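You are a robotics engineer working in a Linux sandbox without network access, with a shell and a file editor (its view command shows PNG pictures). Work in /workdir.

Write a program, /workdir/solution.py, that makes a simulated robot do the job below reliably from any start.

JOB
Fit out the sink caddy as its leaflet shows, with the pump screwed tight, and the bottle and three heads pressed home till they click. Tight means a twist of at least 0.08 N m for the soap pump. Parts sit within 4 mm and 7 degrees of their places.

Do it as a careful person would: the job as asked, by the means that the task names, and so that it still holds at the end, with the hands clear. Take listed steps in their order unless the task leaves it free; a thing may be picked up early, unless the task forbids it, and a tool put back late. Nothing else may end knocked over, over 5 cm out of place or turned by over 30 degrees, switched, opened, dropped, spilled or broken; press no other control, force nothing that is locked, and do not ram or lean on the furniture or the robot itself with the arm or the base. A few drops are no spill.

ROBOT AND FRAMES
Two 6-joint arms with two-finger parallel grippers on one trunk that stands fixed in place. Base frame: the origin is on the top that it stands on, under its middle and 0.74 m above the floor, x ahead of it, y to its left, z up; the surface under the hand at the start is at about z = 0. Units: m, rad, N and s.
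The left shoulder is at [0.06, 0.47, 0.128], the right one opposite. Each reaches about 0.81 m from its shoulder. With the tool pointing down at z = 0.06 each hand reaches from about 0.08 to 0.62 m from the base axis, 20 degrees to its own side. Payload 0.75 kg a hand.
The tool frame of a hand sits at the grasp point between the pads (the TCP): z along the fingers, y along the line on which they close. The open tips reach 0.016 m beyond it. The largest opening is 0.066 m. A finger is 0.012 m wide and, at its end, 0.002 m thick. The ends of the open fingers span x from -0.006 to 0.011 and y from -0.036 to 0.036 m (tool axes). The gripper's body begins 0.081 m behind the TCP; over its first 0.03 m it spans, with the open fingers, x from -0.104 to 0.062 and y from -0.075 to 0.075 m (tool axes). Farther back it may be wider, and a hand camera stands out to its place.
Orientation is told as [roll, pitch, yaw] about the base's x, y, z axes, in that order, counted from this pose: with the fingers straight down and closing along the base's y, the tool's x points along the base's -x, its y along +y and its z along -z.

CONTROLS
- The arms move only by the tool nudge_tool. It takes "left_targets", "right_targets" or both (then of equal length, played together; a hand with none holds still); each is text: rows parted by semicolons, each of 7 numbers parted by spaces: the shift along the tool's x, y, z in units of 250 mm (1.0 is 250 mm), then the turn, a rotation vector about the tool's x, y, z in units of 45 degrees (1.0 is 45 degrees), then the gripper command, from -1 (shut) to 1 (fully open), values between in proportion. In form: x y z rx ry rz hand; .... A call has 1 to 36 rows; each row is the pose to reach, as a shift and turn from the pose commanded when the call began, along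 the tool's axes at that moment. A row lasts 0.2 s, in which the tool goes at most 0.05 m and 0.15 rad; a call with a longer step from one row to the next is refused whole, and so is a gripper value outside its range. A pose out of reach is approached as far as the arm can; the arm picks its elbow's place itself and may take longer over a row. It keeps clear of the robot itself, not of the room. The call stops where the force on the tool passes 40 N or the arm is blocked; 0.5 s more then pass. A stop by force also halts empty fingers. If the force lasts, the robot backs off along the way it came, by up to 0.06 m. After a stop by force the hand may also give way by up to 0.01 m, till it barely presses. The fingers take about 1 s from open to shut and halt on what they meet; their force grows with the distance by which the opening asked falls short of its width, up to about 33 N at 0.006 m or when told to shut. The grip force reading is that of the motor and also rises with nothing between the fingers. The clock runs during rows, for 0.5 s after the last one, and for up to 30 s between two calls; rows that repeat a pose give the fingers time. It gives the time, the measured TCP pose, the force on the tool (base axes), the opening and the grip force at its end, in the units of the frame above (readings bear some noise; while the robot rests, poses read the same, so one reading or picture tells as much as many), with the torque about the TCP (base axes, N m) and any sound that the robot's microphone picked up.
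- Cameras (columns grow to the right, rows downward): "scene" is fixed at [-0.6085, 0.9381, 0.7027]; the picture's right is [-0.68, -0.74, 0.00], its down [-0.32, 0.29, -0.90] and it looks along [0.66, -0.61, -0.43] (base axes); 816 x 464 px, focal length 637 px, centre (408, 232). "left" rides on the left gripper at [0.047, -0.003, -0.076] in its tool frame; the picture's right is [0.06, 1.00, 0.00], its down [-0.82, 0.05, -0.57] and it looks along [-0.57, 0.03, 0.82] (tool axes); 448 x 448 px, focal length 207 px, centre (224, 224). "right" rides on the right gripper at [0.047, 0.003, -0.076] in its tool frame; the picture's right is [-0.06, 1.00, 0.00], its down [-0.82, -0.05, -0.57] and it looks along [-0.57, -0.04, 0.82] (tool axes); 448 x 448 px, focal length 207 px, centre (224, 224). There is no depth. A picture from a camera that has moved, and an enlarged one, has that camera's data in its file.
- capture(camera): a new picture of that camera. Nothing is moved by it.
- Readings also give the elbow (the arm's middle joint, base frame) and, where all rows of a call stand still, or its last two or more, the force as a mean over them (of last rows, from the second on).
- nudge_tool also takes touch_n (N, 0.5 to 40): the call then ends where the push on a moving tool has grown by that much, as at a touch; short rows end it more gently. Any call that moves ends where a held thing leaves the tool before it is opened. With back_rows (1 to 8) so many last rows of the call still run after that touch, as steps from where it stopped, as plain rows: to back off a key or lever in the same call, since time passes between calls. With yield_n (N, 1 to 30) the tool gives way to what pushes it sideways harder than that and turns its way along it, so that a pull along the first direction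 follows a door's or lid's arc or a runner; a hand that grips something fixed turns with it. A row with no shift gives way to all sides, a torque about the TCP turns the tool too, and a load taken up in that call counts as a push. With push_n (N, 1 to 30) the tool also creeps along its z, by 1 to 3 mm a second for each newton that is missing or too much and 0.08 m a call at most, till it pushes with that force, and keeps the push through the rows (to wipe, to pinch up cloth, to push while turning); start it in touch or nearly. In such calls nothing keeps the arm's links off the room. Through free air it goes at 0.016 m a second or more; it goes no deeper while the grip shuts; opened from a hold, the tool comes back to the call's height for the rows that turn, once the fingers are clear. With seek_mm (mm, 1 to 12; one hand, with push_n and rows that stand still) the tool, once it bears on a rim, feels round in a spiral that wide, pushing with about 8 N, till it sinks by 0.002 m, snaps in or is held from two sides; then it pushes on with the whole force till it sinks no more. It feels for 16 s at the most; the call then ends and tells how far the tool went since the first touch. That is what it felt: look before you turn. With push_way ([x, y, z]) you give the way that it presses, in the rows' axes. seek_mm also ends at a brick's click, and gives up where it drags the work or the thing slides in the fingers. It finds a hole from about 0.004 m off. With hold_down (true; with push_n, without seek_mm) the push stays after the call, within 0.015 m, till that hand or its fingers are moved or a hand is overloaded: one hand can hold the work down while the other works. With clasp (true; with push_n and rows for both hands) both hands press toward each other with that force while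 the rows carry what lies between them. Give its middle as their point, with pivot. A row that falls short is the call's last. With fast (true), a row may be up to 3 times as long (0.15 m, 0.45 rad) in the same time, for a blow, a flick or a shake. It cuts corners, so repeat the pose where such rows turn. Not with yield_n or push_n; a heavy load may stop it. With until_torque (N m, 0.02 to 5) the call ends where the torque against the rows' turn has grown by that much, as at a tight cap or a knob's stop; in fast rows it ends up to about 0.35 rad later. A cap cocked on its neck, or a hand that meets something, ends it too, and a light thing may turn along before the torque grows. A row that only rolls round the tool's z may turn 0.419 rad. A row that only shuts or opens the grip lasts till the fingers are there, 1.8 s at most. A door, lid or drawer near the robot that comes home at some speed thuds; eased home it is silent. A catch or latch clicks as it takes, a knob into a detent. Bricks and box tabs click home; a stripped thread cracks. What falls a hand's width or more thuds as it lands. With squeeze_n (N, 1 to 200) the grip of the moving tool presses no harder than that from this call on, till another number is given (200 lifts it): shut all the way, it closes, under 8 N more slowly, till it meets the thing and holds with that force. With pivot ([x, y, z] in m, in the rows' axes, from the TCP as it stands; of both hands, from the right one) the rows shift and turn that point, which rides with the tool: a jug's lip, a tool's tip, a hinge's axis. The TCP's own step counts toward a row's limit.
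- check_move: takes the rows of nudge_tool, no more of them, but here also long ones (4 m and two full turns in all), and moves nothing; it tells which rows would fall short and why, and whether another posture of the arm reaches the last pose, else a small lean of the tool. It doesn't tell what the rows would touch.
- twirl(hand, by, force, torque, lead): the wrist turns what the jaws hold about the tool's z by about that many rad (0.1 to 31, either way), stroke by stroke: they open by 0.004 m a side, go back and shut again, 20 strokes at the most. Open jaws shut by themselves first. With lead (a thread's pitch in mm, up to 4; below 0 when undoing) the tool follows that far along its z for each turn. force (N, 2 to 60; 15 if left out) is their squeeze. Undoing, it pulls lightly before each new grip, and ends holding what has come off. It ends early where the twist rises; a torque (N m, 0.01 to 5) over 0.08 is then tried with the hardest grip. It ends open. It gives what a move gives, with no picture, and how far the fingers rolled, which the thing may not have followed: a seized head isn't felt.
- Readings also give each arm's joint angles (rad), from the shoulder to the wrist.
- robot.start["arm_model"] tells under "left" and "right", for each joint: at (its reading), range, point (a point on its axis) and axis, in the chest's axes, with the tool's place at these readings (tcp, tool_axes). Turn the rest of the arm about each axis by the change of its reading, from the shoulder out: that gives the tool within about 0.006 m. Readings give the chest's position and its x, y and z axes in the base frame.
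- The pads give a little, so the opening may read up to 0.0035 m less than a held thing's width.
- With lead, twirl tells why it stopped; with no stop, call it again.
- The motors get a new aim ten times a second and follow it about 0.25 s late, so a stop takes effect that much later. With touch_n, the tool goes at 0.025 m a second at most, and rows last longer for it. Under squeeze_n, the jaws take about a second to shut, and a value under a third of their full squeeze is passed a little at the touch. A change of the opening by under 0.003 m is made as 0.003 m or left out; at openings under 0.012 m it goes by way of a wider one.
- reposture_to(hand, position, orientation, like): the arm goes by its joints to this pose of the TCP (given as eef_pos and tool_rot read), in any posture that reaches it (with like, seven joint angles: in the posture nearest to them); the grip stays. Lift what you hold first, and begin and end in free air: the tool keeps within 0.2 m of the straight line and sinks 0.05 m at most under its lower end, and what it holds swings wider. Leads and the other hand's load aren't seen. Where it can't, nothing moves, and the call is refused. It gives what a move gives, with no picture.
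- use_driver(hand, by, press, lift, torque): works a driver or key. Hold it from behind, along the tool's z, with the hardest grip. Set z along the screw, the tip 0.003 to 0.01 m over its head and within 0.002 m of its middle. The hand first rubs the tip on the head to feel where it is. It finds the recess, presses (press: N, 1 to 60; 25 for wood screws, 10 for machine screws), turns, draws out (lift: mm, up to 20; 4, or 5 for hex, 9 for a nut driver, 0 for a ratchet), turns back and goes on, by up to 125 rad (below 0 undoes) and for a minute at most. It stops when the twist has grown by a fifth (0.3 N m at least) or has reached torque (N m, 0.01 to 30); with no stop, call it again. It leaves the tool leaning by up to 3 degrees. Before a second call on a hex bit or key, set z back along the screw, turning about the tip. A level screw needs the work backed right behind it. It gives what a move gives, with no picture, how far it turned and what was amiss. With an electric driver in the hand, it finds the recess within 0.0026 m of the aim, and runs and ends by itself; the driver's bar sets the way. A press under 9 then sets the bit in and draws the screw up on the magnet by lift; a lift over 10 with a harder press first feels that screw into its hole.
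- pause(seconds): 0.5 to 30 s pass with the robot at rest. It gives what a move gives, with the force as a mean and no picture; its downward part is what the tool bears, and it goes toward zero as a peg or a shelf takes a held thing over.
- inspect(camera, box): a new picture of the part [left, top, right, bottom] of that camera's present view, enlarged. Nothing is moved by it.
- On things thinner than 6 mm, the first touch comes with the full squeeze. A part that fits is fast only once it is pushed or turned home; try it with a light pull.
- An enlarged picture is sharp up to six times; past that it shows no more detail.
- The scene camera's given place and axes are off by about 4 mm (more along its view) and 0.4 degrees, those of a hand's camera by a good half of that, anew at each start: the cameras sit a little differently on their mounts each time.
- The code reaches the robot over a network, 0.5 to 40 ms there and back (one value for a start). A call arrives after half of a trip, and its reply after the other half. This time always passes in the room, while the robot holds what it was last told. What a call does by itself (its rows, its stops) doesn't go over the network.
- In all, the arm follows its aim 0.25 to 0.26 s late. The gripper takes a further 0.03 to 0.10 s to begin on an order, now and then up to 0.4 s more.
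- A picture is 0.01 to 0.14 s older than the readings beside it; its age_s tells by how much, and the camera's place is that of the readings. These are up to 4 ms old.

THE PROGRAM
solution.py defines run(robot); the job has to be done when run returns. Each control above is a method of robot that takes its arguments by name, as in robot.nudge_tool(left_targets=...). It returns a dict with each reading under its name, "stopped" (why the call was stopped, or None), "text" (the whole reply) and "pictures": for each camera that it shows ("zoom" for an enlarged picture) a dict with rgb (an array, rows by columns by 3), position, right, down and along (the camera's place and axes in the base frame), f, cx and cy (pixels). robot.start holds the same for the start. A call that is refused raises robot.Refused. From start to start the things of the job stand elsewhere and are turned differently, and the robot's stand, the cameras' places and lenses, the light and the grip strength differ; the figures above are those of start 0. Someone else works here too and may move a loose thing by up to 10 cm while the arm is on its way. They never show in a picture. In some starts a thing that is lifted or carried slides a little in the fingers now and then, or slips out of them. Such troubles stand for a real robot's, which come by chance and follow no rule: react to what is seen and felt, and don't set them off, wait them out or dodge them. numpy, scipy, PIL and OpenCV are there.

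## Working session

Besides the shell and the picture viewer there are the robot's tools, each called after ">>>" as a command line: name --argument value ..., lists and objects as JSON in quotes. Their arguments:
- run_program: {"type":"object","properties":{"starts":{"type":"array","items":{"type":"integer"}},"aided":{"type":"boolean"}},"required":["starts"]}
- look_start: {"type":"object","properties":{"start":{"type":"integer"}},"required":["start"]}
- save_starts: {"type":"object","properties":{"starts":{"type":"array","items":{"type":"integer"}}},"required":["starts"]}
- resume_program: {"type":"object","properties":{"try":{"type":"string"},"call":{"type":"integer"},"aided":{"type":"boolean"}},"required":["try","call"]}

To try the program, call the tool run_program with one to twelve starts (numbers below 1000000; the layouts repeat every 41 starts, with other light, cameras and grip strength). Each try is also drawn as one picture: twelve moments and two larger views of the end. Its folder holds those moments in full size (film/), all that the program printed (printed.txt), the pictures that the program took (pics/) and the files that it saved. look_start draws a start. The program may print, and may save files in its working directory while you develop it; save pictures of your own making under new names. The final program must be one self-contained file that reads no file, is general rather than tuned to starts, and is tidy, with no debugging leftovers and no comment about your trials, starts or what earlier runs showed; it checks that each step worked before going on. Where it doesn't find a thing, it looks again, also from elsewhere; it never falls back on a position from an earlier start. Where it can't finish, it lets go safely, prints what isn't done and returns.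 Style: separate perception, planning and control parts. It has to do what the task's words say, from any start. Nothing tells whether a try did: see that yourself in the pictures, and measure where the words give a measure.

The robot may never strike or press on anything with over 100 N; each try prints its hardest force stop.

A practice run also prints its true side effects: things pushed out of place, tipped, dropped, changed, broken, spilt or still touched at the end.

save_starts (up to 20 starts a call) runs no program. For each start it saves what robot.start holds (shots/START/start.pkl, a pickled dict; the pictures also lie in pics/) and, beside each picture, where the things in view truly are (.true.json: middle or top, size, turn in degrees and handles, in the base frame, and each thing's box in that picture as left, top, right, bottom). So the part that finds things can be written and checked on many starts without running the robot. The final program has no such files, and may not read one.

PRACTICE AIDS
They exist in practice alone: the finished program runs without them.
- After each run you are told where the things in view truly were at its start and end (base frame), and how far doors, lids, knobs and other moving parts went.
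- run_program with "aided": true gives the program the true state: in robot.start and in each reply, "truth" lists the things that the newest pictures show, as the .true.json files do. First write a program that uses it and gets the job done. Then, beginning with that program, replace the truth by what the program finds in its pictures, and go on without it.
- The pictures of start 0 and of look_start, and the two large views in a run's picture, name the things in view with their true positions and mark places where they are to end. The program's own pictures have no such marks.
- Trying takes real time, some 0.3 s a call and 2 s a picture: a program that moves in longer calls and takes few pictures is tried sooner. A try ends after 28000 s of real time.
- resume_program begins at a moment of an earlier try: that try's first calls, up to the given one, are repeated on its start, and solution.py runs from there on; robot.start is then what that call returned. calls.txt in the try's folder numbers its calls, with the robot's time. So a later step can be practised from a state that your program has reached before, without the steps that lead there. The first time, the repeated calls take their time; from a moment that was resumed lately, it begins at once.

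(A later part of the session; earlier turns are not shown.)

```bash
cd /workdir && wc -l dev/src/* && cat dev/resume.txt
```

```text
   301 dev/src/00_head.py
    48 dev/src/10_shapes.py
   171 dev/src/15_parts.py
   158 dev/src/20_kinematics.py
   195 dev/src/30_vision.py
   112 dev/src/35_calibration.py
   185 dev/src/40_detection.py
    88 dev/src/42_hunt.py
   205 dev/src/45_world.py
   210 dev/src/50_space.py
   248 dev/src/55_regrasp.py
   219 dev/src/70_control.py
   145 dev/src/80_explore.py
   455 dev/src/85_skills.py
   195 dev/src/90_job.py
  2935 total
```

```bash
cd /workdir && cat dev/src/55_regrasp.py
```

```text
# ======================================================================================
# Planning: which hand takes a part how, and where it changes its grip on the way
# ======================================================================================

REGRASP_COST = 1.2


@dataclass
class Stance:
    """A hand's pose at a part that rests at `place`; upward tells the way in and out (see Kinematics.backed)."""
    side: str
    hold: Hold
    tool: np.ndarray
    place: np.ndarray
    upward: float
    cost: float


class Stances:
    """The best stance for each of some places and each of some (side, hold) options."""

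    def __init__(self, spaces, options, places, symmetries, lift, lean_cost, slant=0.55):
        self.options, self.places = options, np.array(places)
        self.cost = np.full((len(places), len(options)), np.inf)
        self.choices = {}
        for k, (side, hold) in enumerate(options):
            turned = self.places[:, None] @ symmetries
            costs, upward = rate_stances(spaces[side], hold, turned @ hold.tool, lift, lean_cost, slant)
            best = np.arange(len(places)), costs.argmin(1)
            self.cost[:, k] = costs[best] + hold.cost
            self.choices[k] = turned[best], upward[best]

    def stance(self, place, option):
        (side, hold), (turned, upward) = self.options[option], self.choices[option]
        return Stance(side, hold, turned[place] @ hold.tool, turned[place], upward[place], self.cost[place, option])


def rate_stances(space, hold, tools, lift, lean_cost, slant):
    """The cost of each tool pose (infinite where it won't do) and the best way in to it. slant is
    how much the closing line may rise."""
    size, tools = tools.shape[:-2], tools.reshape(-1, 4, 4)
    cost, upward = np.full(len(tools), np.inf), np.zeros(len(tools))
    space = space.with_gap(hold.gap)
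    left = np.flatnonzero((tools[:, 2, 2] < -0.3) & (np.abs(tools[:, 2, 1]) < slant))
    q, room = space.arm.solve(tools[left])
    above = raised(tools[left], lift)
    good = np.minimum(room, space.arm.solve(space.arm.within_reach(above, above[:, :3, 3], 3 * DEG))[1]) > 0.03
    room = np.minimum(room, space.arm.solve(above)[1])
    good[good] = space.allows(q[good], 1.5 * MM)
    left, q, room = left[good], q[good], room[good]
    plain = lean_cost * np.arccos(np.minimum(-tools[left, 2, 2], 1)) ** 2 + 2 * np.maximum(0.25 - room, 0) \
        + 0.5 * ~space.allows(q, 3.5 * MM) + 0.2 * ~space.allows(q, 8 * MM) \
        + 0.06 * q[:, 3] ** 2 + 0.15 * np.maximum(q[:, 1], 0) ** 2 + 2 * np.abs(tools[left, 2, 1]) \
        + 1.2 * np.maximum(0.75 - q[:, 2] + space.arm.crook, 0)
    for way in (0.0, 0.5, 1.0):
        good = np.isinf(cost[left])
        for distance, margin in ((HOVER, 5 * MM), (45 * MM, 2 * MM), (20 * MM, 1.5 * MM)):
            there, room = space.arm.solve(space.arm.backed(tools[left[good]], distance, way))
            good[good] = (room > 0.02) & (np.abs(there - q[good]).max(1) < 1.0) & space.allows(there, margin)
        cost[left[good]], upward[left[good]] = plain[good] + 0.4 * way, way
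    return cost.reshape(size), upward.reshape(size)


def open_spots(terrain):
    """Spots of open table, the roomiest and most central first."""
    spots = np.array([(x, y, 0) for x in np.arange(0.1, 0.52, 0.035) for y in np.arange(-0.42, 0.43, 0.035)])
    room = sum(terrain.height(spots, margin) < 3 * MM for margin in (44 * MM, 60 * MM, 80 * MM))
    chosen = []
    for k in np.argsort(np.abs(spots[:, 1]) + np.abs(spots[:, 0] - 0.25) - room):
        if room[k] and all(length(spots[k] - other) > 0.09 for other in chosen):
            chosen.append(spots[k])
    return chosen


def free_places(terrain, kind):
    """Poses in which a part may be set down on open table, and what each costs."""
    places, costs, chosen = [], [], open_spots(terrain)
    for rest, cost in [(rest, 0.0) for rest in kind.rests[:kind.stable]] + [(rest, 1.0) for rest in kind.spills]:
        rest = shift(*-apply(rest, kind.shape.centre)[:2]) @ rest
        yaws = np.arange(0, 360 / kind.repeats(rest), 30) * DEG
        places += [shift(*spot) @ spin(2, yaw) @ rest for spot in chosen[:16] for yaw in yaws]
        costs += [cost] * (len(places) - len(costs))
    places = np.array(places).reshape(-1, 4, 4)
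    free = terrain.clears(raised(places, 20 * MM), skin_of(kind.shape, 14 * MM), 15 * MM)
    return places[free], np.array(costs)[free]


def crowding(first, second):
    """What it costs that the hands come close in two holds on the same part; infinite if they might touch."""
    palm, fingers = PALM.solids.placed(first.tool), Solids.joined([FINGER.solids.placed(T) for T in finger_poses(first.tool, first.gap)])
    points = apply(second.tool, np.vstack([hand_points(round(second.gap, 3), 6 * MM), skin_of(PALM, 14 * MM)]))
    gap = palm.distance(points).min()
    return 60 * max(55 * MM - gap, 0) if gap > 20 * MM and fingers.distance(points).min() > 4 * MM else np.inf


class Route:
    """Plans a part's way to its seat. spaces: the room for each arm without the part itself."""

    def __init__(self, spaces, part, seat, shunned):
        self.spaces, self.part, self.kind, self.shunned = spaces, part, part.kind, shunned
        self.options = [(side, hold) for side in SIDES for hold in self.kind.holds]
        self.seat = seat

    @cached_property
    def finishes(self):
        return self.at_seat(self.options)

    def at_seat(self, options):
        return Stances(self.spaces, options, [self.seat], self.kind.symmetries, self.part.entry - 2 * MM, 0.8)

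    def penalty(self, purpose, options):
        return np.array([self.shunned.get((purpose, side, hold), 0.0) for side, hold in options])

    @cached_property
    def starts(self):
        return Stances(self.spaces, self.options, [self.part.pose], self.kind.symmetries, self.part.depth, 0.25)

    def blocked(self):
        return not np.isfinite(self.starts.cost).any()

    def from_rest(self):
        """The stance in which to pick the part up where it is now."""
        costs = self.starts.cost[0] + self.penalty("pick", self.options)
        return self.starts.stance(0, self.onward(self.options, costs, self.finishes)[0])

    def aside(self, options, costs):
        """Which of the options is best for setting the part down on open table, and the stance there."""
        usable = np.flatnonzero(np.isfinite(costs))
        cost, index, _, stance = self.by_table([options[k] for k in usable], costs[usable])
        if not np.isfinite(cost):
            raise Trouble(f"there is no room for the {self.part.name}")
        return usable[index], stance()

    def from_hand(self, side, hold):
        """Where to take the part that is held thus: ("seat", stance), ("table", stance) or
        ("hand", (giver's stance, taker's stance))."""
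        options = [(side, hold)]
        return self.onward(options, np.zeros(1), self.at_seat(options))[1:]

    def for_turning(self):
        """A stance from straight above from which the hand can turn the seated part all round."""
        hold = min(self.kind.holds, key=lambda hold: hold.tool[2, 2])
        hold = Hold(shift(z=3 * MM) @ hold.tool, hold.width)
        place = shift(*self.part.pose[:2, 3], self.seat[2, 3] + 5 * MM)
        stances = Stances(self.spaces, [(side, hold) for side in SIDES], [place], self.kind.symmetries, 0.0, 0.0)
        costs = stances.cost[0] + self.penalty("turn", stances.options)
        for k, side in enumerate(SIDES):
            space = self.spaces[side].with_gap(OPEN)
            costs[k] += 5 * np.mean(~space.allows(space.arm.solve(place @ self.kind.symmetries @ hold.tool)[0], 2 * MM))
        LOG("   turning", costs)  #DEV
        if not np.isfinite(costs.min()):
            raise Trouble(f"no hand can reach the {self.part.name} from above")
        return stances.stance(0, np.argmin(costs))

    def roll_span(self, side, q):
        """Between which rolls of the wrist, on either side of the present one, the hand is free."""
        rolls = np.linspace(-2.8, 2.8, 57)
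        free = self.spaces[side].with_gap(OPEN).allows(np.c_[np.tile(q[:5], (len(rolls), 1)), rolls], 2 * MM)
        blocked = rolls[~free]
        low, high = blocked[blocked < q[5]].max(initial=-2.9) + 0.1, blocked[blocked >= q[5]].min(initial=2.9) - 0.1
        if high - low < 0.5:
            raise Trouble(f"there is no room to turn the {self.part.name}")
        return low, high

    def in_place(self, purpose, holds):
        """The best stance, with one of these holds, at the part that stands in its parent, or None."""
        options = [(side, hold) for side in SIDES for hold in holds]
        stances = Stances(self.spaces, options, [self.part.pose], self.kind.symmetries, 0.0, 0.8)
        costs = stances.cost[0] + self.penalty(purpose, options)
        return stances.stance(0, np.argmin(costs)) if np.isfinite(costs.min()) else None

    def onward(self, options, costs, finishes):
        """The best of the options that have these costs so far, and its next destination."""
        direct = costs + finishes.cost[0] + self.penalty("seat", options)
        first = int(np.argmin(direct))
        plans = [(direct[first], first, "seat", lambda: finishes.stance(0, first))]
        usable = np.flatnonzero(np.isfinite(costs))
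        if len(usable) and direct[first] > costs.min() + REGRASP_COST + self.finishes.cost.min():
            change = self.by_table if self.kind.stable else self.by_hand
            cost, index, purpose, stance = change([options[k] for k in usable], costs[usable])
            plans.append((cost, usable[index], purpose, stance))
        cost, index, purpose, stance = min(plans, key=lambda plan: plan[0])
        if not np.isfinite(cost):
            raise Trouble(f"no way was found to bring the {self.part.name} to its place")
        LOG("   route", self.part.name, purpose, round(cost, 2))  #DEV
        return index, purpose, stance()

    def remaining(self):
        return self.finishes.cost[0] + self.penalty("seat", self.options)

    @cached_property
    def places(self):
        return free_places(self.spaces["left"].terrain, self.kind)

    def on_table(self, options):
        places, costs = self.places
        stances = Stances(self.spaces, options, places, self.kind.symmetries, 8 * MM, 0.25)
        stances.cost += costs[:, None] / 2
        return stances

    def by_table(self, options, costs):
        if not len(self.places[0]):
            return np.inf, 0, "table", None
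        first = self.on_table(options)
        so_far = costs + first.cost + self.penalty("table", options) + REGRASP_COST
        last = np.flatnonzero(np.isfinite(self.remaining()))
        ahead = (self.on_table([self.options[k] for k in last]).cost + self.remaining()[last]).min(1, initial=np.inf)
        if (so_far + ahead[:, None]).min() > costs.min() + 2 * REGRASP_COST + 2.0:
            steps = self.on_table(self.options).cost
            for _ in range(3):
                in_hand = (steps + ahead[:, None]).min(0) + REGRASP_COST
                ahead = np.minimum(ahead, (steps + in_hand).min(1))
        place, index = np.unravel_index(np.argmin(so_far + ahead[:, None]), so_far.shape)
        return so_far[place, index] + ahead[place], index, "table", lambda: first.stance(place, index)

    def by_hand(self, options, costs):
        """The best handover. A plate that is held by its edges is tilted for it; where the taker
        can't finish, it may pass the plate back."""
        by_edges = options[0][1].width > 10 * MM
        places = np.array([shift(x, y, z) @ spin(2, yaw * DEG) @ spin(1, tilt * DEG) @ spin(0, lean * DEG)
                           for x, y, z in ((0.26, 0, 0.17), (0.2, 0, 0.21), (0.32, 0, 0.22))
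                           for yaw in range(0, 360, 30) for lean in (-25, 0, 25) for tilt in ((-45, 45) if by_edges else (0,))])
        unturned, remaining = np.eye(4)[None], self.remaining()
        if by_edges:
            remaining = np.minimum(remaining, remaining.min() + 3 * REGRASP_COST)
        takers = [(side, Hold(S @ hold.tool, hold.width), cost) for (side, hold), cost in zip(self.options, remaining)
                  for S in self.kind.symmetries if np.isfinite(cost) and hold.width < 10 * MM]
        giving = Stances(self.spaces, options, places, unturned, 0.0, 0.2, 0.85)
        taking = Stances(self.spaces, [taker[:2] for taker in takers], places, unturned, 0.0, 0.2, 0.85)
        total = (costs + giving.cost)[:, :, None] + (taking.cost + [taker[2] for taker in takers])[:, None] + REGRASP_COST
        for (i, (side, hold)), (j, (other, taken, _)) in itertools.product(enumerate(options), enumerate(takers)):
            if np.isfinite(total[:, i, j]).any():
                total[:, i, j] += np.inf if side == other else crowding(hold, taken)
        for flat in np.argsort(total, axis=None)[:200]:
            place, i, j = np.unravel_index(flat, total.shape)
            pair = giving.stance(place, i), taking.stance(place, j)
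            if np.isfinite(total[place, i, j]) and self.can_meet(*pair):
                return total[place, i, j], i, "hand", lambda: pair
        return np.inf, 0, "hand", None

    def can_meet(self, giving, taking):
        """Whether the taker can come straight at the giver from a distance, with the arms well apart."""
        giver, taker = self.spaces[giving.side].arm, self.spaces[taking.side].arm
        q, room = taker.solve(np.array([taking.tool, taker.backed(taking.tool, 2 * HOVER, 0)]))
        near, far = ball_gaps(arm_balls(giver, giver.solve(giving.tool)[0]), arm_balls(taker, q))
        return not giving.upward + taking.upward and room.min() > 0.02 and min(near[:8].min(), near[:, :8].min(), far.min()) > 0.03
```

```bash
cd /workdir && cat dev/src/85_skills.py
```

```text
# ======================================================================================
# Control: picking up, setting down and fitting
# ======================================================================================

THREAD, PITCH, TIGHT = 4 * np.pi, 3 * MM, 0.14
OTHER_ARM = certainty(1 * MM, 0.15 * DEG)
SWINGS = (0, -12, 12, -25, 25)
SLIPS = sorted(itertools.product(range(-16, 17, 8), range(-16, 17, 8), SWINGS), key=np.linalg.norm)
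DABS = np.array([(0, 0), (0, 0), (0.9, 0), (-0.9, 0), (0, 0.9), (0, -0.9), (1.8, 0), (-1.8, 0)]) * MM


def slipped(x, z, turn):
    """A slide (mm, along the tool's axes) and a turn (degrees) between the pads."""
    return shift(x * MM, 0, (z + 10) * MM) @ spin(1, turn * DEG) @ shift(z=-10 * MM)


def circling(force, turns):
    """Forces for successive rows: steadily downward, with a small part that goes round."""
    angle = np.arange(6 * turns) * 60 * DEG
    sway = min(0.4 * force, 2.0) * np.c_[np.cos(angle), np.sin(angle), 0 * angle]
    return np.vstack([sway, np.zeros((2, 3))]) - force * UP


def upright(tool, axis):
    """The tool at its height and roll, pointing straight down the vertical through this point."""
    return shift(*axis[:2], tool[2, 3]) @ spin(2, np.arctan2(-tool[1, 0], -tool[0, 0])) @ DOWNWARD


class Fitter(Explorer):
    """The skills of the job. Each raises Trouble when what it sees or feels is not as planned."""

    def view_of(self, hand, shape, T):
        outline = apply(T, shape.centre + 1.15 * (shape.points - shape.centre))
        return [self.rig.close_up(self.rig.station(hand.side), outline)]

    def check(self, guess, name, views):
        SHOW(name, guess, views, self)  #DEV
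        if guess.support < 0.55:
            raise Trouble(f"the {name} is not where it was expected")

    def look_at(self, hand, thing, reach):
        """Refines the pose of a thing that rests on the table or stands in another."""
        views = self.view_of(hand, thing.shape, thing.pose)
        guess = self.world.refine(thing, views, self.blockers(thing), reach)
        self.check(guess, thing.name, views)
        self.world.put(thing, guess.pose)

    def load_guess(self, hand, T, shift_doubt, turn_doubt):
        """The part in the hand, about at T; it can only slide and turn between the pads."""
        prior = certainty((shift_doubt, 0.5 * MM, shift_doubt), (1.5 * DEG, turn_doubt, 1.5 * DEG), hand.tool[:3, :3])
        return Guess(hand.load.shape, T, prior, apply(inverse(T) @ hand.tool, 10 * MM * UP))

    def find_load(self, hand, views, poses):
        """The best guess of the part in the hand, fitted from these poses in turn till one agrees well."""
        best = None
        for T in poses:
            if best is None or best.support < 0.75:
                guess = self.load_guess(hand, T, 2 * MM, 4 * DEG)
                fit([guess], views, narrowing(6 * MM), self.blockers(hand.load.part))
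                best = guess if best is None or guess.support > best.support + 0.05 else best
        return best

    def look_at_load(self, hand):
        """Checks that the part is still in the hand and finds how it sits there."""
        load, tool = hand.load, hand.tool
        if not hand.holds():
            raise Trouble(f"the {load.part.name} has slipped out of the fingers")
        views = self.view_of(hand, load.part.shape, tool @ load.pose)
        best = self.find_load(hand, views, [raised(tool, -sag * MM) @ slipped(0, 0, turn) @ load.pose
                                            for sag in (0, 7, 14) for turn in SWINGS])
        self.check(best, load.part.name + " in the hand", views)
        load.pose = inverse(tool) @ best.pose

    def draw_back(self, hand, tool, distance, upward):
        """Takes the hand to the tool pose and back from there, as far as the arm has room."""
        poses = np.array([hand.arm.backed(tool, share * distance, upward) for share in (0, 0.25, 0.5, 0.75, 1)])
        q, room = hand.arm.solve(poses)
        possible = (room > -0.02) & self.space(hand).fits_arm(q, 0)
        self.rig.slide(hand, *poses[:1 + np.argmin(np.r_[possible[1:], False])])

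    def close_in(self, hand, part, stance):
        """Takes the open fingers from the hover to both sides of the part."""
        self.rig.slide(hand, hand.arm.backed(part.pose @ stance.hold.tool, 30 * MM, stance.upward))
        self.look_at(hand, part, 3 * MM)
        self.rig.grip(hand, stance.hold.gap)
        self.ease_in(hand, part.pose @ stance.hold.tool, stance.upward)
        if np.ptp(part.shape.points, axis=0).min() < 6 * MM < stance.hold.width:
            self.touch_down(hand, part.pose @ stance.hold.tool)

    def touch_down(self, hand, tool):
        """Lowers the fingertips from this pose onto what a flat thing lies on, to take it by its edges."""
        for _ in range(2):
            self.rig.bear(hand, raised(tool, -3.5 * MM), tool[:3, 3], np.tile(-1.5 * UP, (3, 1)))
            LOG("   touch", (hand.tool - tool)[:3, 3] * 1e3, hand.force)  #DEV

    def ease_in(self, hand, tool, upward):
        """Takes the open fingers the last of the way; if they bear on something there, the push is taken off."""
        for distance, rounds in ((18 * MM, 2), (4 * MM, 1), (0, 3)):
            miss = self.rig.ease(hand, hand.arm.backed(tool, distance, upward), rounds, 1 * MM)
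        if length(miss) > 2.5 * MM:
            miss = self.rig.ease(hand, tool, 3, 1.5 * MM)
        LOG("   eased in", miss * 1e3, hand.force)  #DEV
        if length(miss) > 5 * MM:
            raise Trouble("the fingers met something on their way in")
        if hand.force[2] > 0.7 * RESISTANCE:
            self.rig.slide(hand, raised(hand.tool, 1.5 * MM))

    def grasp(self, hand, part, hold, T):
        """Shuts the fingers on the part that stands at T."""
        self.rig.pinch(hand, part.kind.soft)
        LOG("   grasp gap", hand.gap)  #DEV
        least = 0.5 * hold.width if part.kind.soft else max(hold.width - 6 * MM, 1 * MM)
        if not least < hand.gap < hold.width + 2 * MM:
            self.rig.grip(hand, hold.gap)
            raise Trouble(f"the fingers did not get hold of the {part.name}")
        held = inverse(hand.tool) @ T
        held[1, 3] -= apply(held, apply(hold.tool, 10 * MM * UP))[1]
        hand.load = Load(part, hold, held, hand.gap)

    def approach(self, part, stance):
        """Brings a hand's open fingers to both sides of a part; returns the hand."""
        hand = self.rig.hands[stance.side]
        self.go(self.rig.other(hand), PARKED)
        part.pose = stance.place
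        self.remap()
        self.go_to(hand, hand.arm.backed(stance.tool, HOVER, stance.upward))
        if part.rider_of is self.world.block:
            self.look_at(hand, part.rider_of, 6 * MM)
        self.look_at(hand, part, 6 * MM)
        self.rig.check_reach(hand, part.pose @ stance.hold.tool)
        self.close_in(hand, part, stance)
        return hand

    def take(self, part, stance):
        hand = self.approach(part, stance)
        self.grasp(hand, part, stance.hold, part.pose)
        part.pose, part.rider_of, part.packed, part.perched = None, None, None, False
        self.remap()
        return hand

    def pick(self, part, stance):
        depth = part.depth
        hand = self.take(part, stance)
        self.draw_back(hand, raised(hand.tool, depth), 20 * MM, 1)
        self.look_at_load(hand)

    def tool_for(self, hand, place):
        return hand.arm.within_reach(place @ inverse(hand.load.pose), hand.load.part.kind.lip(place), 4 * DEG)

    def let_go(self, hand, stance, carrier, tool):
        """Leaves the part on the carrier (None for the table), centred at this pose of the tool."""
        part = hand.load.part
        part.pose, part.rider_of = tool @ hand.load.pose, carrier
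        self.withdraw(hand, stance, tool)

    def withdraw(self, hand, stance, tool):
        """Opens the fingers as wide as there is room, centres them at the tool pose and draws them back."""
        hand.load = None
        gap, wide = stance.hold.gap, min(stance.hold.gap + 12 * MM, OPEN)
        roomy = self.space(hand).with_gap(wide).fits_hand(hand.q[None], 4 * MM)[0]
        self.rig.grip(hand, wide if roomy else gap)
        self.rig.ease(hand, tool, 2, 2 * MM)
        self.draw_back(hand, tool, HOVER, stance.upward)
        self.rig.grip(hand, OPEN)
        self.remap()

    def set_down(self, hand, stance):
        part = hand.load.part
        self.go_to(hand, hand.arm.backed(self.tool_for(hand, raised(stance.place, 8 * MM)), 20 * MM, 1))
        self.look_at_load(hand)
        for height, rounds in ((6 * MM, 1), (2 * MM, 2), (-1.5 * MM, 1)):
            miss = self.rig.ease(hand, self.tool_for(hand, raised(stance.place, height)), rounds)
        LOG("   set down miss", miss * 1e3, hand.force)  #DEV
        self.let_go(hand, stance, None, hand.tool)
        part.pose = stance.place
        self.look_at(hand, part, 6 * MM)

    def put_away(self, hand):
        """Lowers the load onto open table, however it hangs in the fingers, and lets go."""
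        drop = max(apply(hand.load.pose, hand.load.part.shape.points)[:, 2].max(), 17 * MM)
        tools = np.array([shift(*spot[:2], drop + 2 * MM) @ spin(2, yaw * DEG) @ DOWNWARD
                          for spot in open_spots(self.terrain) for yaw in (0, 90, -90)]).reshape(-1, 4, 4)
        q, room = hand.arm.solve(raised(tools, 40 * MM))
        good = (np.minimum(room, hand.arm.solve(tools)[1]) > 0.1) & self.space(hand).allows(q, 15 * MM)
        if not good.any():
            raise Trouble(f"there is no room for the {hand.load.part.name}")
        self.go(hand, q[np.argmax(good)])
        with suppress(Trouble):
            self.rig.slide(hand, tools[np.argmax(good)], touch_n=5)
        self.go(hand, hand.q)
        hand.load.part.last, hand.load = hand.tool[:3, 3], None
        self.rig.grip(hand, OPEN)
        self.draw_back(hand, hand.tool, HOVER, 1)

    def take_over(self, hand, part, hold, T):
        """Closes in on a part that the other hand holds about at T, and grips it."""
        for distance, reach in ((HOVER, 5 * MM), (30 * MM, 3 * MM)):
            self.rig.slide(hand, hand.arm.backed(T @ hold.tool, distance, 0))
            views = self.view_of(hand, part.shape, T)
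            guess = Guess(part.shape, T, certainty(reach / 2, 1.5 * DEG))
            fit([guess], views, narrowing(reach), self.blockers(part))
            self.check(guess, part.name + " in the other hand", views)
            T = guess.pose
        self.rig.grip(hand, hold.gap)
        self.ease_in(hand, T @ hold.tool, 0)
        self.grasp(hand, part, hold, T)

    def hand_over(self, giver, giving, taking):
        part, taker = giver.load.part, self.rig.other(giver)
        self.go(taker, PARKED)
        self.go_to(giver, self.tool_for(giver, giving.place))
        self.look_at_load(giver)
        T = giver.tool @ giver.load.pose
        self.go_to(taker, taker.arm.backed(T @ taking.hold.tool, 2 * HOVER, 0))
        try:
            self.take_over(taker, part, taking.hold, T)
        except Trouble:
            self.draw_back(taker, taker.tool, 1.5 * HOVER, 0)
            raise
        self.withdraw(giver, giving, giver.tool)
        self.draw_back(giver, giver.tool, HOVER / 2, 0)
        self.look_at_load(taker)
        self.go(giver, PARKED)

    def watch(self, hand, part, tools):
        """Takes the other hand to where it sees the part's seat, clear of this one at these tool poses."""
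        watcher = self.rig.other(hand)
        points = apply(self.world.seat_of(part), ring(part.entry + 6 * MM, 0.03, count=12))
        centres, radii = arm_balls(hand.arm, np.vstack([hand.q, hand.arm.solve(np.array(tools))[0]]))
        space = Space(watcher.arm, self.terrain, (centres.reshape(-1, 3), np.tile(radii, len(centres)) + 0.025))
        blockers = Solids.joined([POLE.solids, arm_solids(hand.arm, hand.q, hand.gap), *self.blockers()])
        self.go(watcher, best_view(space, watcher.q, points, blockers, (hand.tool @ hand.arm.mount)[:3, 3]))

    def site_views(self, hand, part, T):
        """Both hand cameras' views of the caddy and of the part, which is about at T. If the caddy
        has shifted, the model follows it."""
        caddy = self.world.caddy
        site = np.vstack([apply(place, part.shape.points) for place in (T, self.world.seat_of(part))])
        targets = np.vstack([site + 12 * MM, site - 12 * MM]), apply(caddy.pose, CADDY.points * 1.1)
        stations = [self.rig.station(h.side) for h in (hand, self.rig.other(hand))]
        views = [self.rig.close_up(station, points) for station in stations for points in targets]
        guess = refit(CADDY, caddy.pose, views[1::2], self.blockers(caddy), 9 * MM, {stations[1]: OTHER_ARM})
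        self.check(guess, caddy.name, views[1::2])
        self.world.put(caddy, guess.pose)
        return views

    def fit_site(self, views, part, guess, reach):
        """Fits the part's guess, its parent and the caddy at once, as the first camera's arm reckons them."""
        parent, caddy = part.parent, self.world.caddy
        guesses = {caddy: Guess(CADDY, caddy.pose, certainty((reach, reach, 0.7 * MM), (0.15 * DEG, 0.15 * DEG, 7 * reach)))}
        if parent is not caddy:
            guesses[parent] = Guess(parent.shape, parent.pose, certainty((reach / 2, reach / 2, 1 * MM), 2 * DEG))
        guesses[part] = guess
        fit(list(guesses.values()), views, narrowing(reach), self.blockers(*guesses), {views[-1].station: OTHER_ARM})
        for thing, fitted in guesses.items():
            self.check(fitted, thing.name, views)
        self.world.put(caddy, levelled(guesses[caddy].pose))
        if parent is not caddy:
            self.world.put(parent, guesses[parent].pose)

    def over_seat(self, hand, place):
        """The posture that holds the load a little above its entry, aside from whatever stands close."""
        steps = [spin(2, heading * DEG)[:3, 0] * aside * MM for aside in (0, 4, 8, 12) for heading in range(0, 360, 45)]
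        tools = [self.tool_for(hand, shift(*step) @ raised(place, hand.load.part.entry + 15 * MM)) for step in steps]
        q, room = hand.arm.solve(np.array(tools))
        free = sum(self.space(hand).allows(q, margin) & (room > -0.02) for margin in (4 * MM, 7 * MM))
        return q[np.argmax(free)]

    def offer(self, hand, stance):
        """Brings the held part to just over its seat; returns its pose when seated."""
        load, part = hand.load, hand.load.part
        variant = inverse(self.world.seat_of(part)) @ stance.place
        self.go(hand, self.over_seat(hand, stance.place))
        self.look_at_load(hand)
        self.watch(hand, part, [stance.tool, hand.arm.backed(stance.tool, HOVER, stance.upward)])
        views = self.site_views(hand, part, hand.tool @ load.pose)
        poses = [load.pose] + [slipped(*slip) @ inverse(load.hold.tool) for slip in SLIPS]
        guess = self.load_guess(hand, self.find_load(hand, views, hand.tool @ poses).pose, 1.5 * MM, 3 * DEG)
        self.fit_site(views, part, guess, 4 * MM)
        load.pose = inverse(hand.tool) @ guess.pose
        return self.world.seat_of(part) @ variant

    def height_over(self, hand, place):
        return (hand.tool @ hand.load.pose)[2, 3] - place[2, 3]

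    def bear_on(self, hand, place, lead, forces):
        """Bears on the mouth of the held part, aimed at the place from lead below where it is. The
        aim gives way where the caddy guides the part; elsewhere it is steered back to the middle."""
        load, part, height = hand.load, hand.load.part, self.height_over(hand, place)
        aside = (part.kind.lip(hand.tool @ load.pose) - part.kind.lip(place)) * [1, 1, 0]
        if part.parent is self.world.caddy and not part.kind.soft:
            load.trim = aside / 2 * (height < part.entry - 4 * MM)
        else:
            load.trim = np.clip(load.trim - aside / 2, -3 * MM, 3 * MM)
        there = shift(*load.trim) @ raised(place, height - lead)
        clicks = self.rig.clicks
        self.rig.bear(hand, self.tool_for(hand, there), part.kind.lip(there), forces)
        load.clicked |= self.rig.clicks > clicks and self.height_over(hand, place) < 4 * MM
        LOG("   bear", round(-forces[-1][2], 1), (part.kind.lip(hand.tool @ load.pose) - part.kind.lip(place)) * 1e3, hand.force, hand.gap)  #DEV

    def back_out(self, hand, place):
        part = hand.load.part
        self.rig.slide(hand, self.tool_for(hand, raised(place, part.entry + 15 * MM)), speed=0.04)
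        part.rider_of = None
        raise Stuck(f"the {part.name} does not go in")

    def enter(self, hand, place, rim):
        """Dabs the held part at its opening, whose rim it meets at this height, till it is in."""
        self.rig.ease(hand, self.tool_for(hand, raised(place, rim + 8 * MM)))
        for aim in (place @ shift(*dab) for dab in DABS):
            for height, rounds in ((4 * MM, 5), (0, 1), (-3 * MM, 1)):
                self.rig.ease(hand, self.tool_for(hand, raised(aim, rim + height)), rounds)
                LOG("   at", round(height * 1e3, 1), ((hand.tool @ hand.load.pose)[:3, 3] - place[:3, 3]) * 1e3, hand.force)  #DEV
            for progress in (-np.inf, 0.7 * MM, 1.5 * MM):
                if progress < rim - self.height_over(hand, place) < 2.5 * MM:
                    self.bear_on(hand, aim, 1.5 * MM, circling(2.5, 2))
            if self.height_over(hand, place) < rim - 2.5 * MM:
                return
        self.back_out(hand, place)

    def sink(self, hand, place):
        """Lets the held part down with a light, circling push till it stops; returns its height."""
        part, height, force, stalls = hand.load.part, self.height_over(hand, place), 2.0, 0
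        while stalls < (3 if height > (7 if part.fastening else 2) * MM else 1) and height > -4 * MM and force < 13:
            sliding = force == 2 and 20 * MM < height < part.entry - 5 * MM
            lead = np.clip(height - 18 * MM, 2 * MM, 7 * MM) if sliding else 1.5 * MM
            self.bear_on(hand, place, lead, circling(force, 1 if sliding else 2))
            sunk, height = height - self.height_over(hand, place), self.height_over(hand, place)
            if sunk > 0.8 * MM:
                force, stalls = max(force - sunk / (2 * MM), 2.0), 0
            else:
                force, stalls = force + 1.5, stalls + (hand.force[2] > 3)
        return height

    def press(self, hand, place):
        """Pushes on the held part, harder and harder, till it clicks."""
        load, force = hand.load, 10
        with suppress(Trouble):
            while not load.clicked and force < 50 and hand.force[2] < 35 and self.height_over(hand, place) > -4 * MM:
                self.bear_on(hand, place, 0, np.array([-force * UP] * 4))
                force += 4
        load.part.fast |= load.clicked

    def push_home(self, hand, place):
        """Takes the held part, which has entered, to its seat."""
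        part = hand.load.part
        part.rider_of = part.parent
        if self.sink(hand, place) > 11 * MM and not part.fast:
            self.back_out(hand, place)
        if part.fastening == "click":
            self.press(hand, place)

    def release(self, hand, stance, place):
        """Takes the push off the held part, which is about at the place, and lets go of it there."""
        part = hand.load.part
        if part.kind.soft:
            self.rig.ease(hand, self.tool_for(hand, raised(place, 0.5 * MM)), 4, 0.8 * MM)
        else:
            self.bear_on(hand, place, 0, np.array([-0.5 * UP] * 3))
        SNAP(self, hand, "down")  #DEV
        self.let_go(hand, stance, part.parent, self.tool_for(hand, raised(place, self.height_over(hand, place))))

    def let_settle(self, hand, stance, place):
        """Centres the held part and slackens the grip, so that its thread meets the mate under its own weight."""
        self.rig.ease(hand, self.tool_for(hand, raised(place, self.height_over(hand, place))), 3, 1 * MM)
        LOG("   settle", ((hand.tool @ hand.load.pose)[:3, 3] - place[:3, 3]) * 1e3, hand.force)  #DEV
        part, tool = hand.load.part, hand.tool
        for gap in hand.gap + np.array([-3, 0.2]) * MM:
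            self.rig.grip(hand, gap)
        self.let_go(hand, stance, part.parent, tool)

    def insert(self, hand, stance):
        """Puts the held part into its seat."""
        part = hand.load.part
        place = self.offer(hand, stance)
        for rim in sorted({part.entry, part.entry - part.kind.mouth}, reverse=True):
            self.enter(hand, place, rim)
        if part.fastening == "screw":
            self.let_settle(hand, stance, place)
        else:
            self.push_home(hand, place)
            self.release(hand, stance, place)

    def reseat(self, part, stance):
        """Lifts a part that stands in its parent a little, which frees it if it is jammed and lets
        a latch take again, and pushes it home. Returns the hand."""
        place = self.world.nearest_seat(part, stance.place)
        hand = self.take(part, stance)
        if part.fast:
            place = hand.tool @ hand.load.pose
        part.rider_of, height = part.parent, self.height_over(hand, place)
        for lifted_to in np.clip(part.entry - 5 * MM, height, height + np.array([4, 8]) * MM):
            self.rig.ease(hand, self.tool_for(hand, raised(place, lifted_to)), 2, 1 * MM)
        LOG("   lifted", round(self.height_over(hand, place) * 1e3, 1), hand.force)  #DEV
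        self.push_home(hand, place)
        self.release(hand, stance, place)
        return hand

    def push(self, part, stance):
        """Presses on a part with the fingertips. Returns the hand."""
        hand = self.approach(part, stance)
        place, part.pose = part.pose, None
        hand.load = Load(part, stance.hold, inverse(stance.hold.tool), hand.gap)
        self.remap()
        self.press(hand, place)
        hand.load, part.pose = None, place
        self.draw_back(hand, hand.tool, HOVER, stance.upward)
        self.rig.grip(hand, OPEN)
        self.remap()
        return hand

    def turn(self, hand, axis, angle):
        """Turns the hand about the upright axis, bearing down lightly. Returns the twist that it meets."""
        T = upright(hand.tool, axis)
        self.rig.bear(hand, T, T[:3, 3], np.tile(-6 * UP, (int(angle / 0.13) + 3, 1)), hand.arm.sign * angle)
        LOG("   turn", round(angle, 2), hand.tool[:3, 3] * 1e3, hand.force, round(hand.torque[2], 2))  #DEV
        return hand.torque[2]

    def stroke(self, hand, part, axis, end):
        """Turns the gripped part till the wrist's roll is at the end, the part is tight or the
        fingers slip off it. Returns the angle."""
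        start, sign = hand.q[5], hand.arm.sign
        twist = [self.turn(hand, axis, angle) for angle in (0, 0, 0.15)][-1]
        while not part.fast and sign * (end - hand.q[5]) > 0.3 and length(hand.tool[:2, 3] - axis[:2]) < 4 * MM:
            before, twist = twist, self.turn(hand, axis, 0.3)
            part.fast = (before + twist) / 2 > TIGHT
        return sign * (hand.q[5] - start)

    def screw(self, part, stance, route):
        """Turns the part down its thread, stroke by stroke, in a grip that slips before the thread
        can strip. Returns the hand."""
        hand = self.approach(part, stance)
        axis, turned = (part.pose @ stance.hold.tool)[:3, 3], 0.0
        start, end = route.roll_span(hand.side, hand.q)[::int(hand.arm.sign)]
        while not part.fast and turned < 1.5 * THREAD:
            self.rig.grip(hand, stance.hold.gap)
            self.rig.follow(hand, densely([hand.q, np.r_[hand.q[:5], start]], 0.02))
            height = stance.tool[2, 3] - PITCH * min(turned, THREAD) / (2 * np.pi)
            self.rig.ease(hand, upright(raised(hand.tool, height - hand.tool[2, 3]), axis), 3, 1 * MM)
            self.rig.grip(hand, 0, 18 if turned < THREAD + 1 else 26)
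            turned += max(self.stroke(hand, part, axis, end), 0.5)
        self.withdraw(hand, stance, upright(hand.tool, axis))
        return hand

    def verify(self, hand, part):
        """Finds out how a part stands in or on its parent."""
        views = self.site_views(hand, part, part.pose)
        guess = self.world.find_over_seat(part, views, self.blockers(part))
        guess = Guess(part.shape, guess.pose, certainty(2 * MM, 3 * DEG))
        self.fit_site(views, part, guess, 4 * MM)
        self.world.put(part, guess.pose)
        self.remap()
        LOG("   misfit", np.array(self.world.misfit(part)) / [MM, MM, DEG])  #DEV
```

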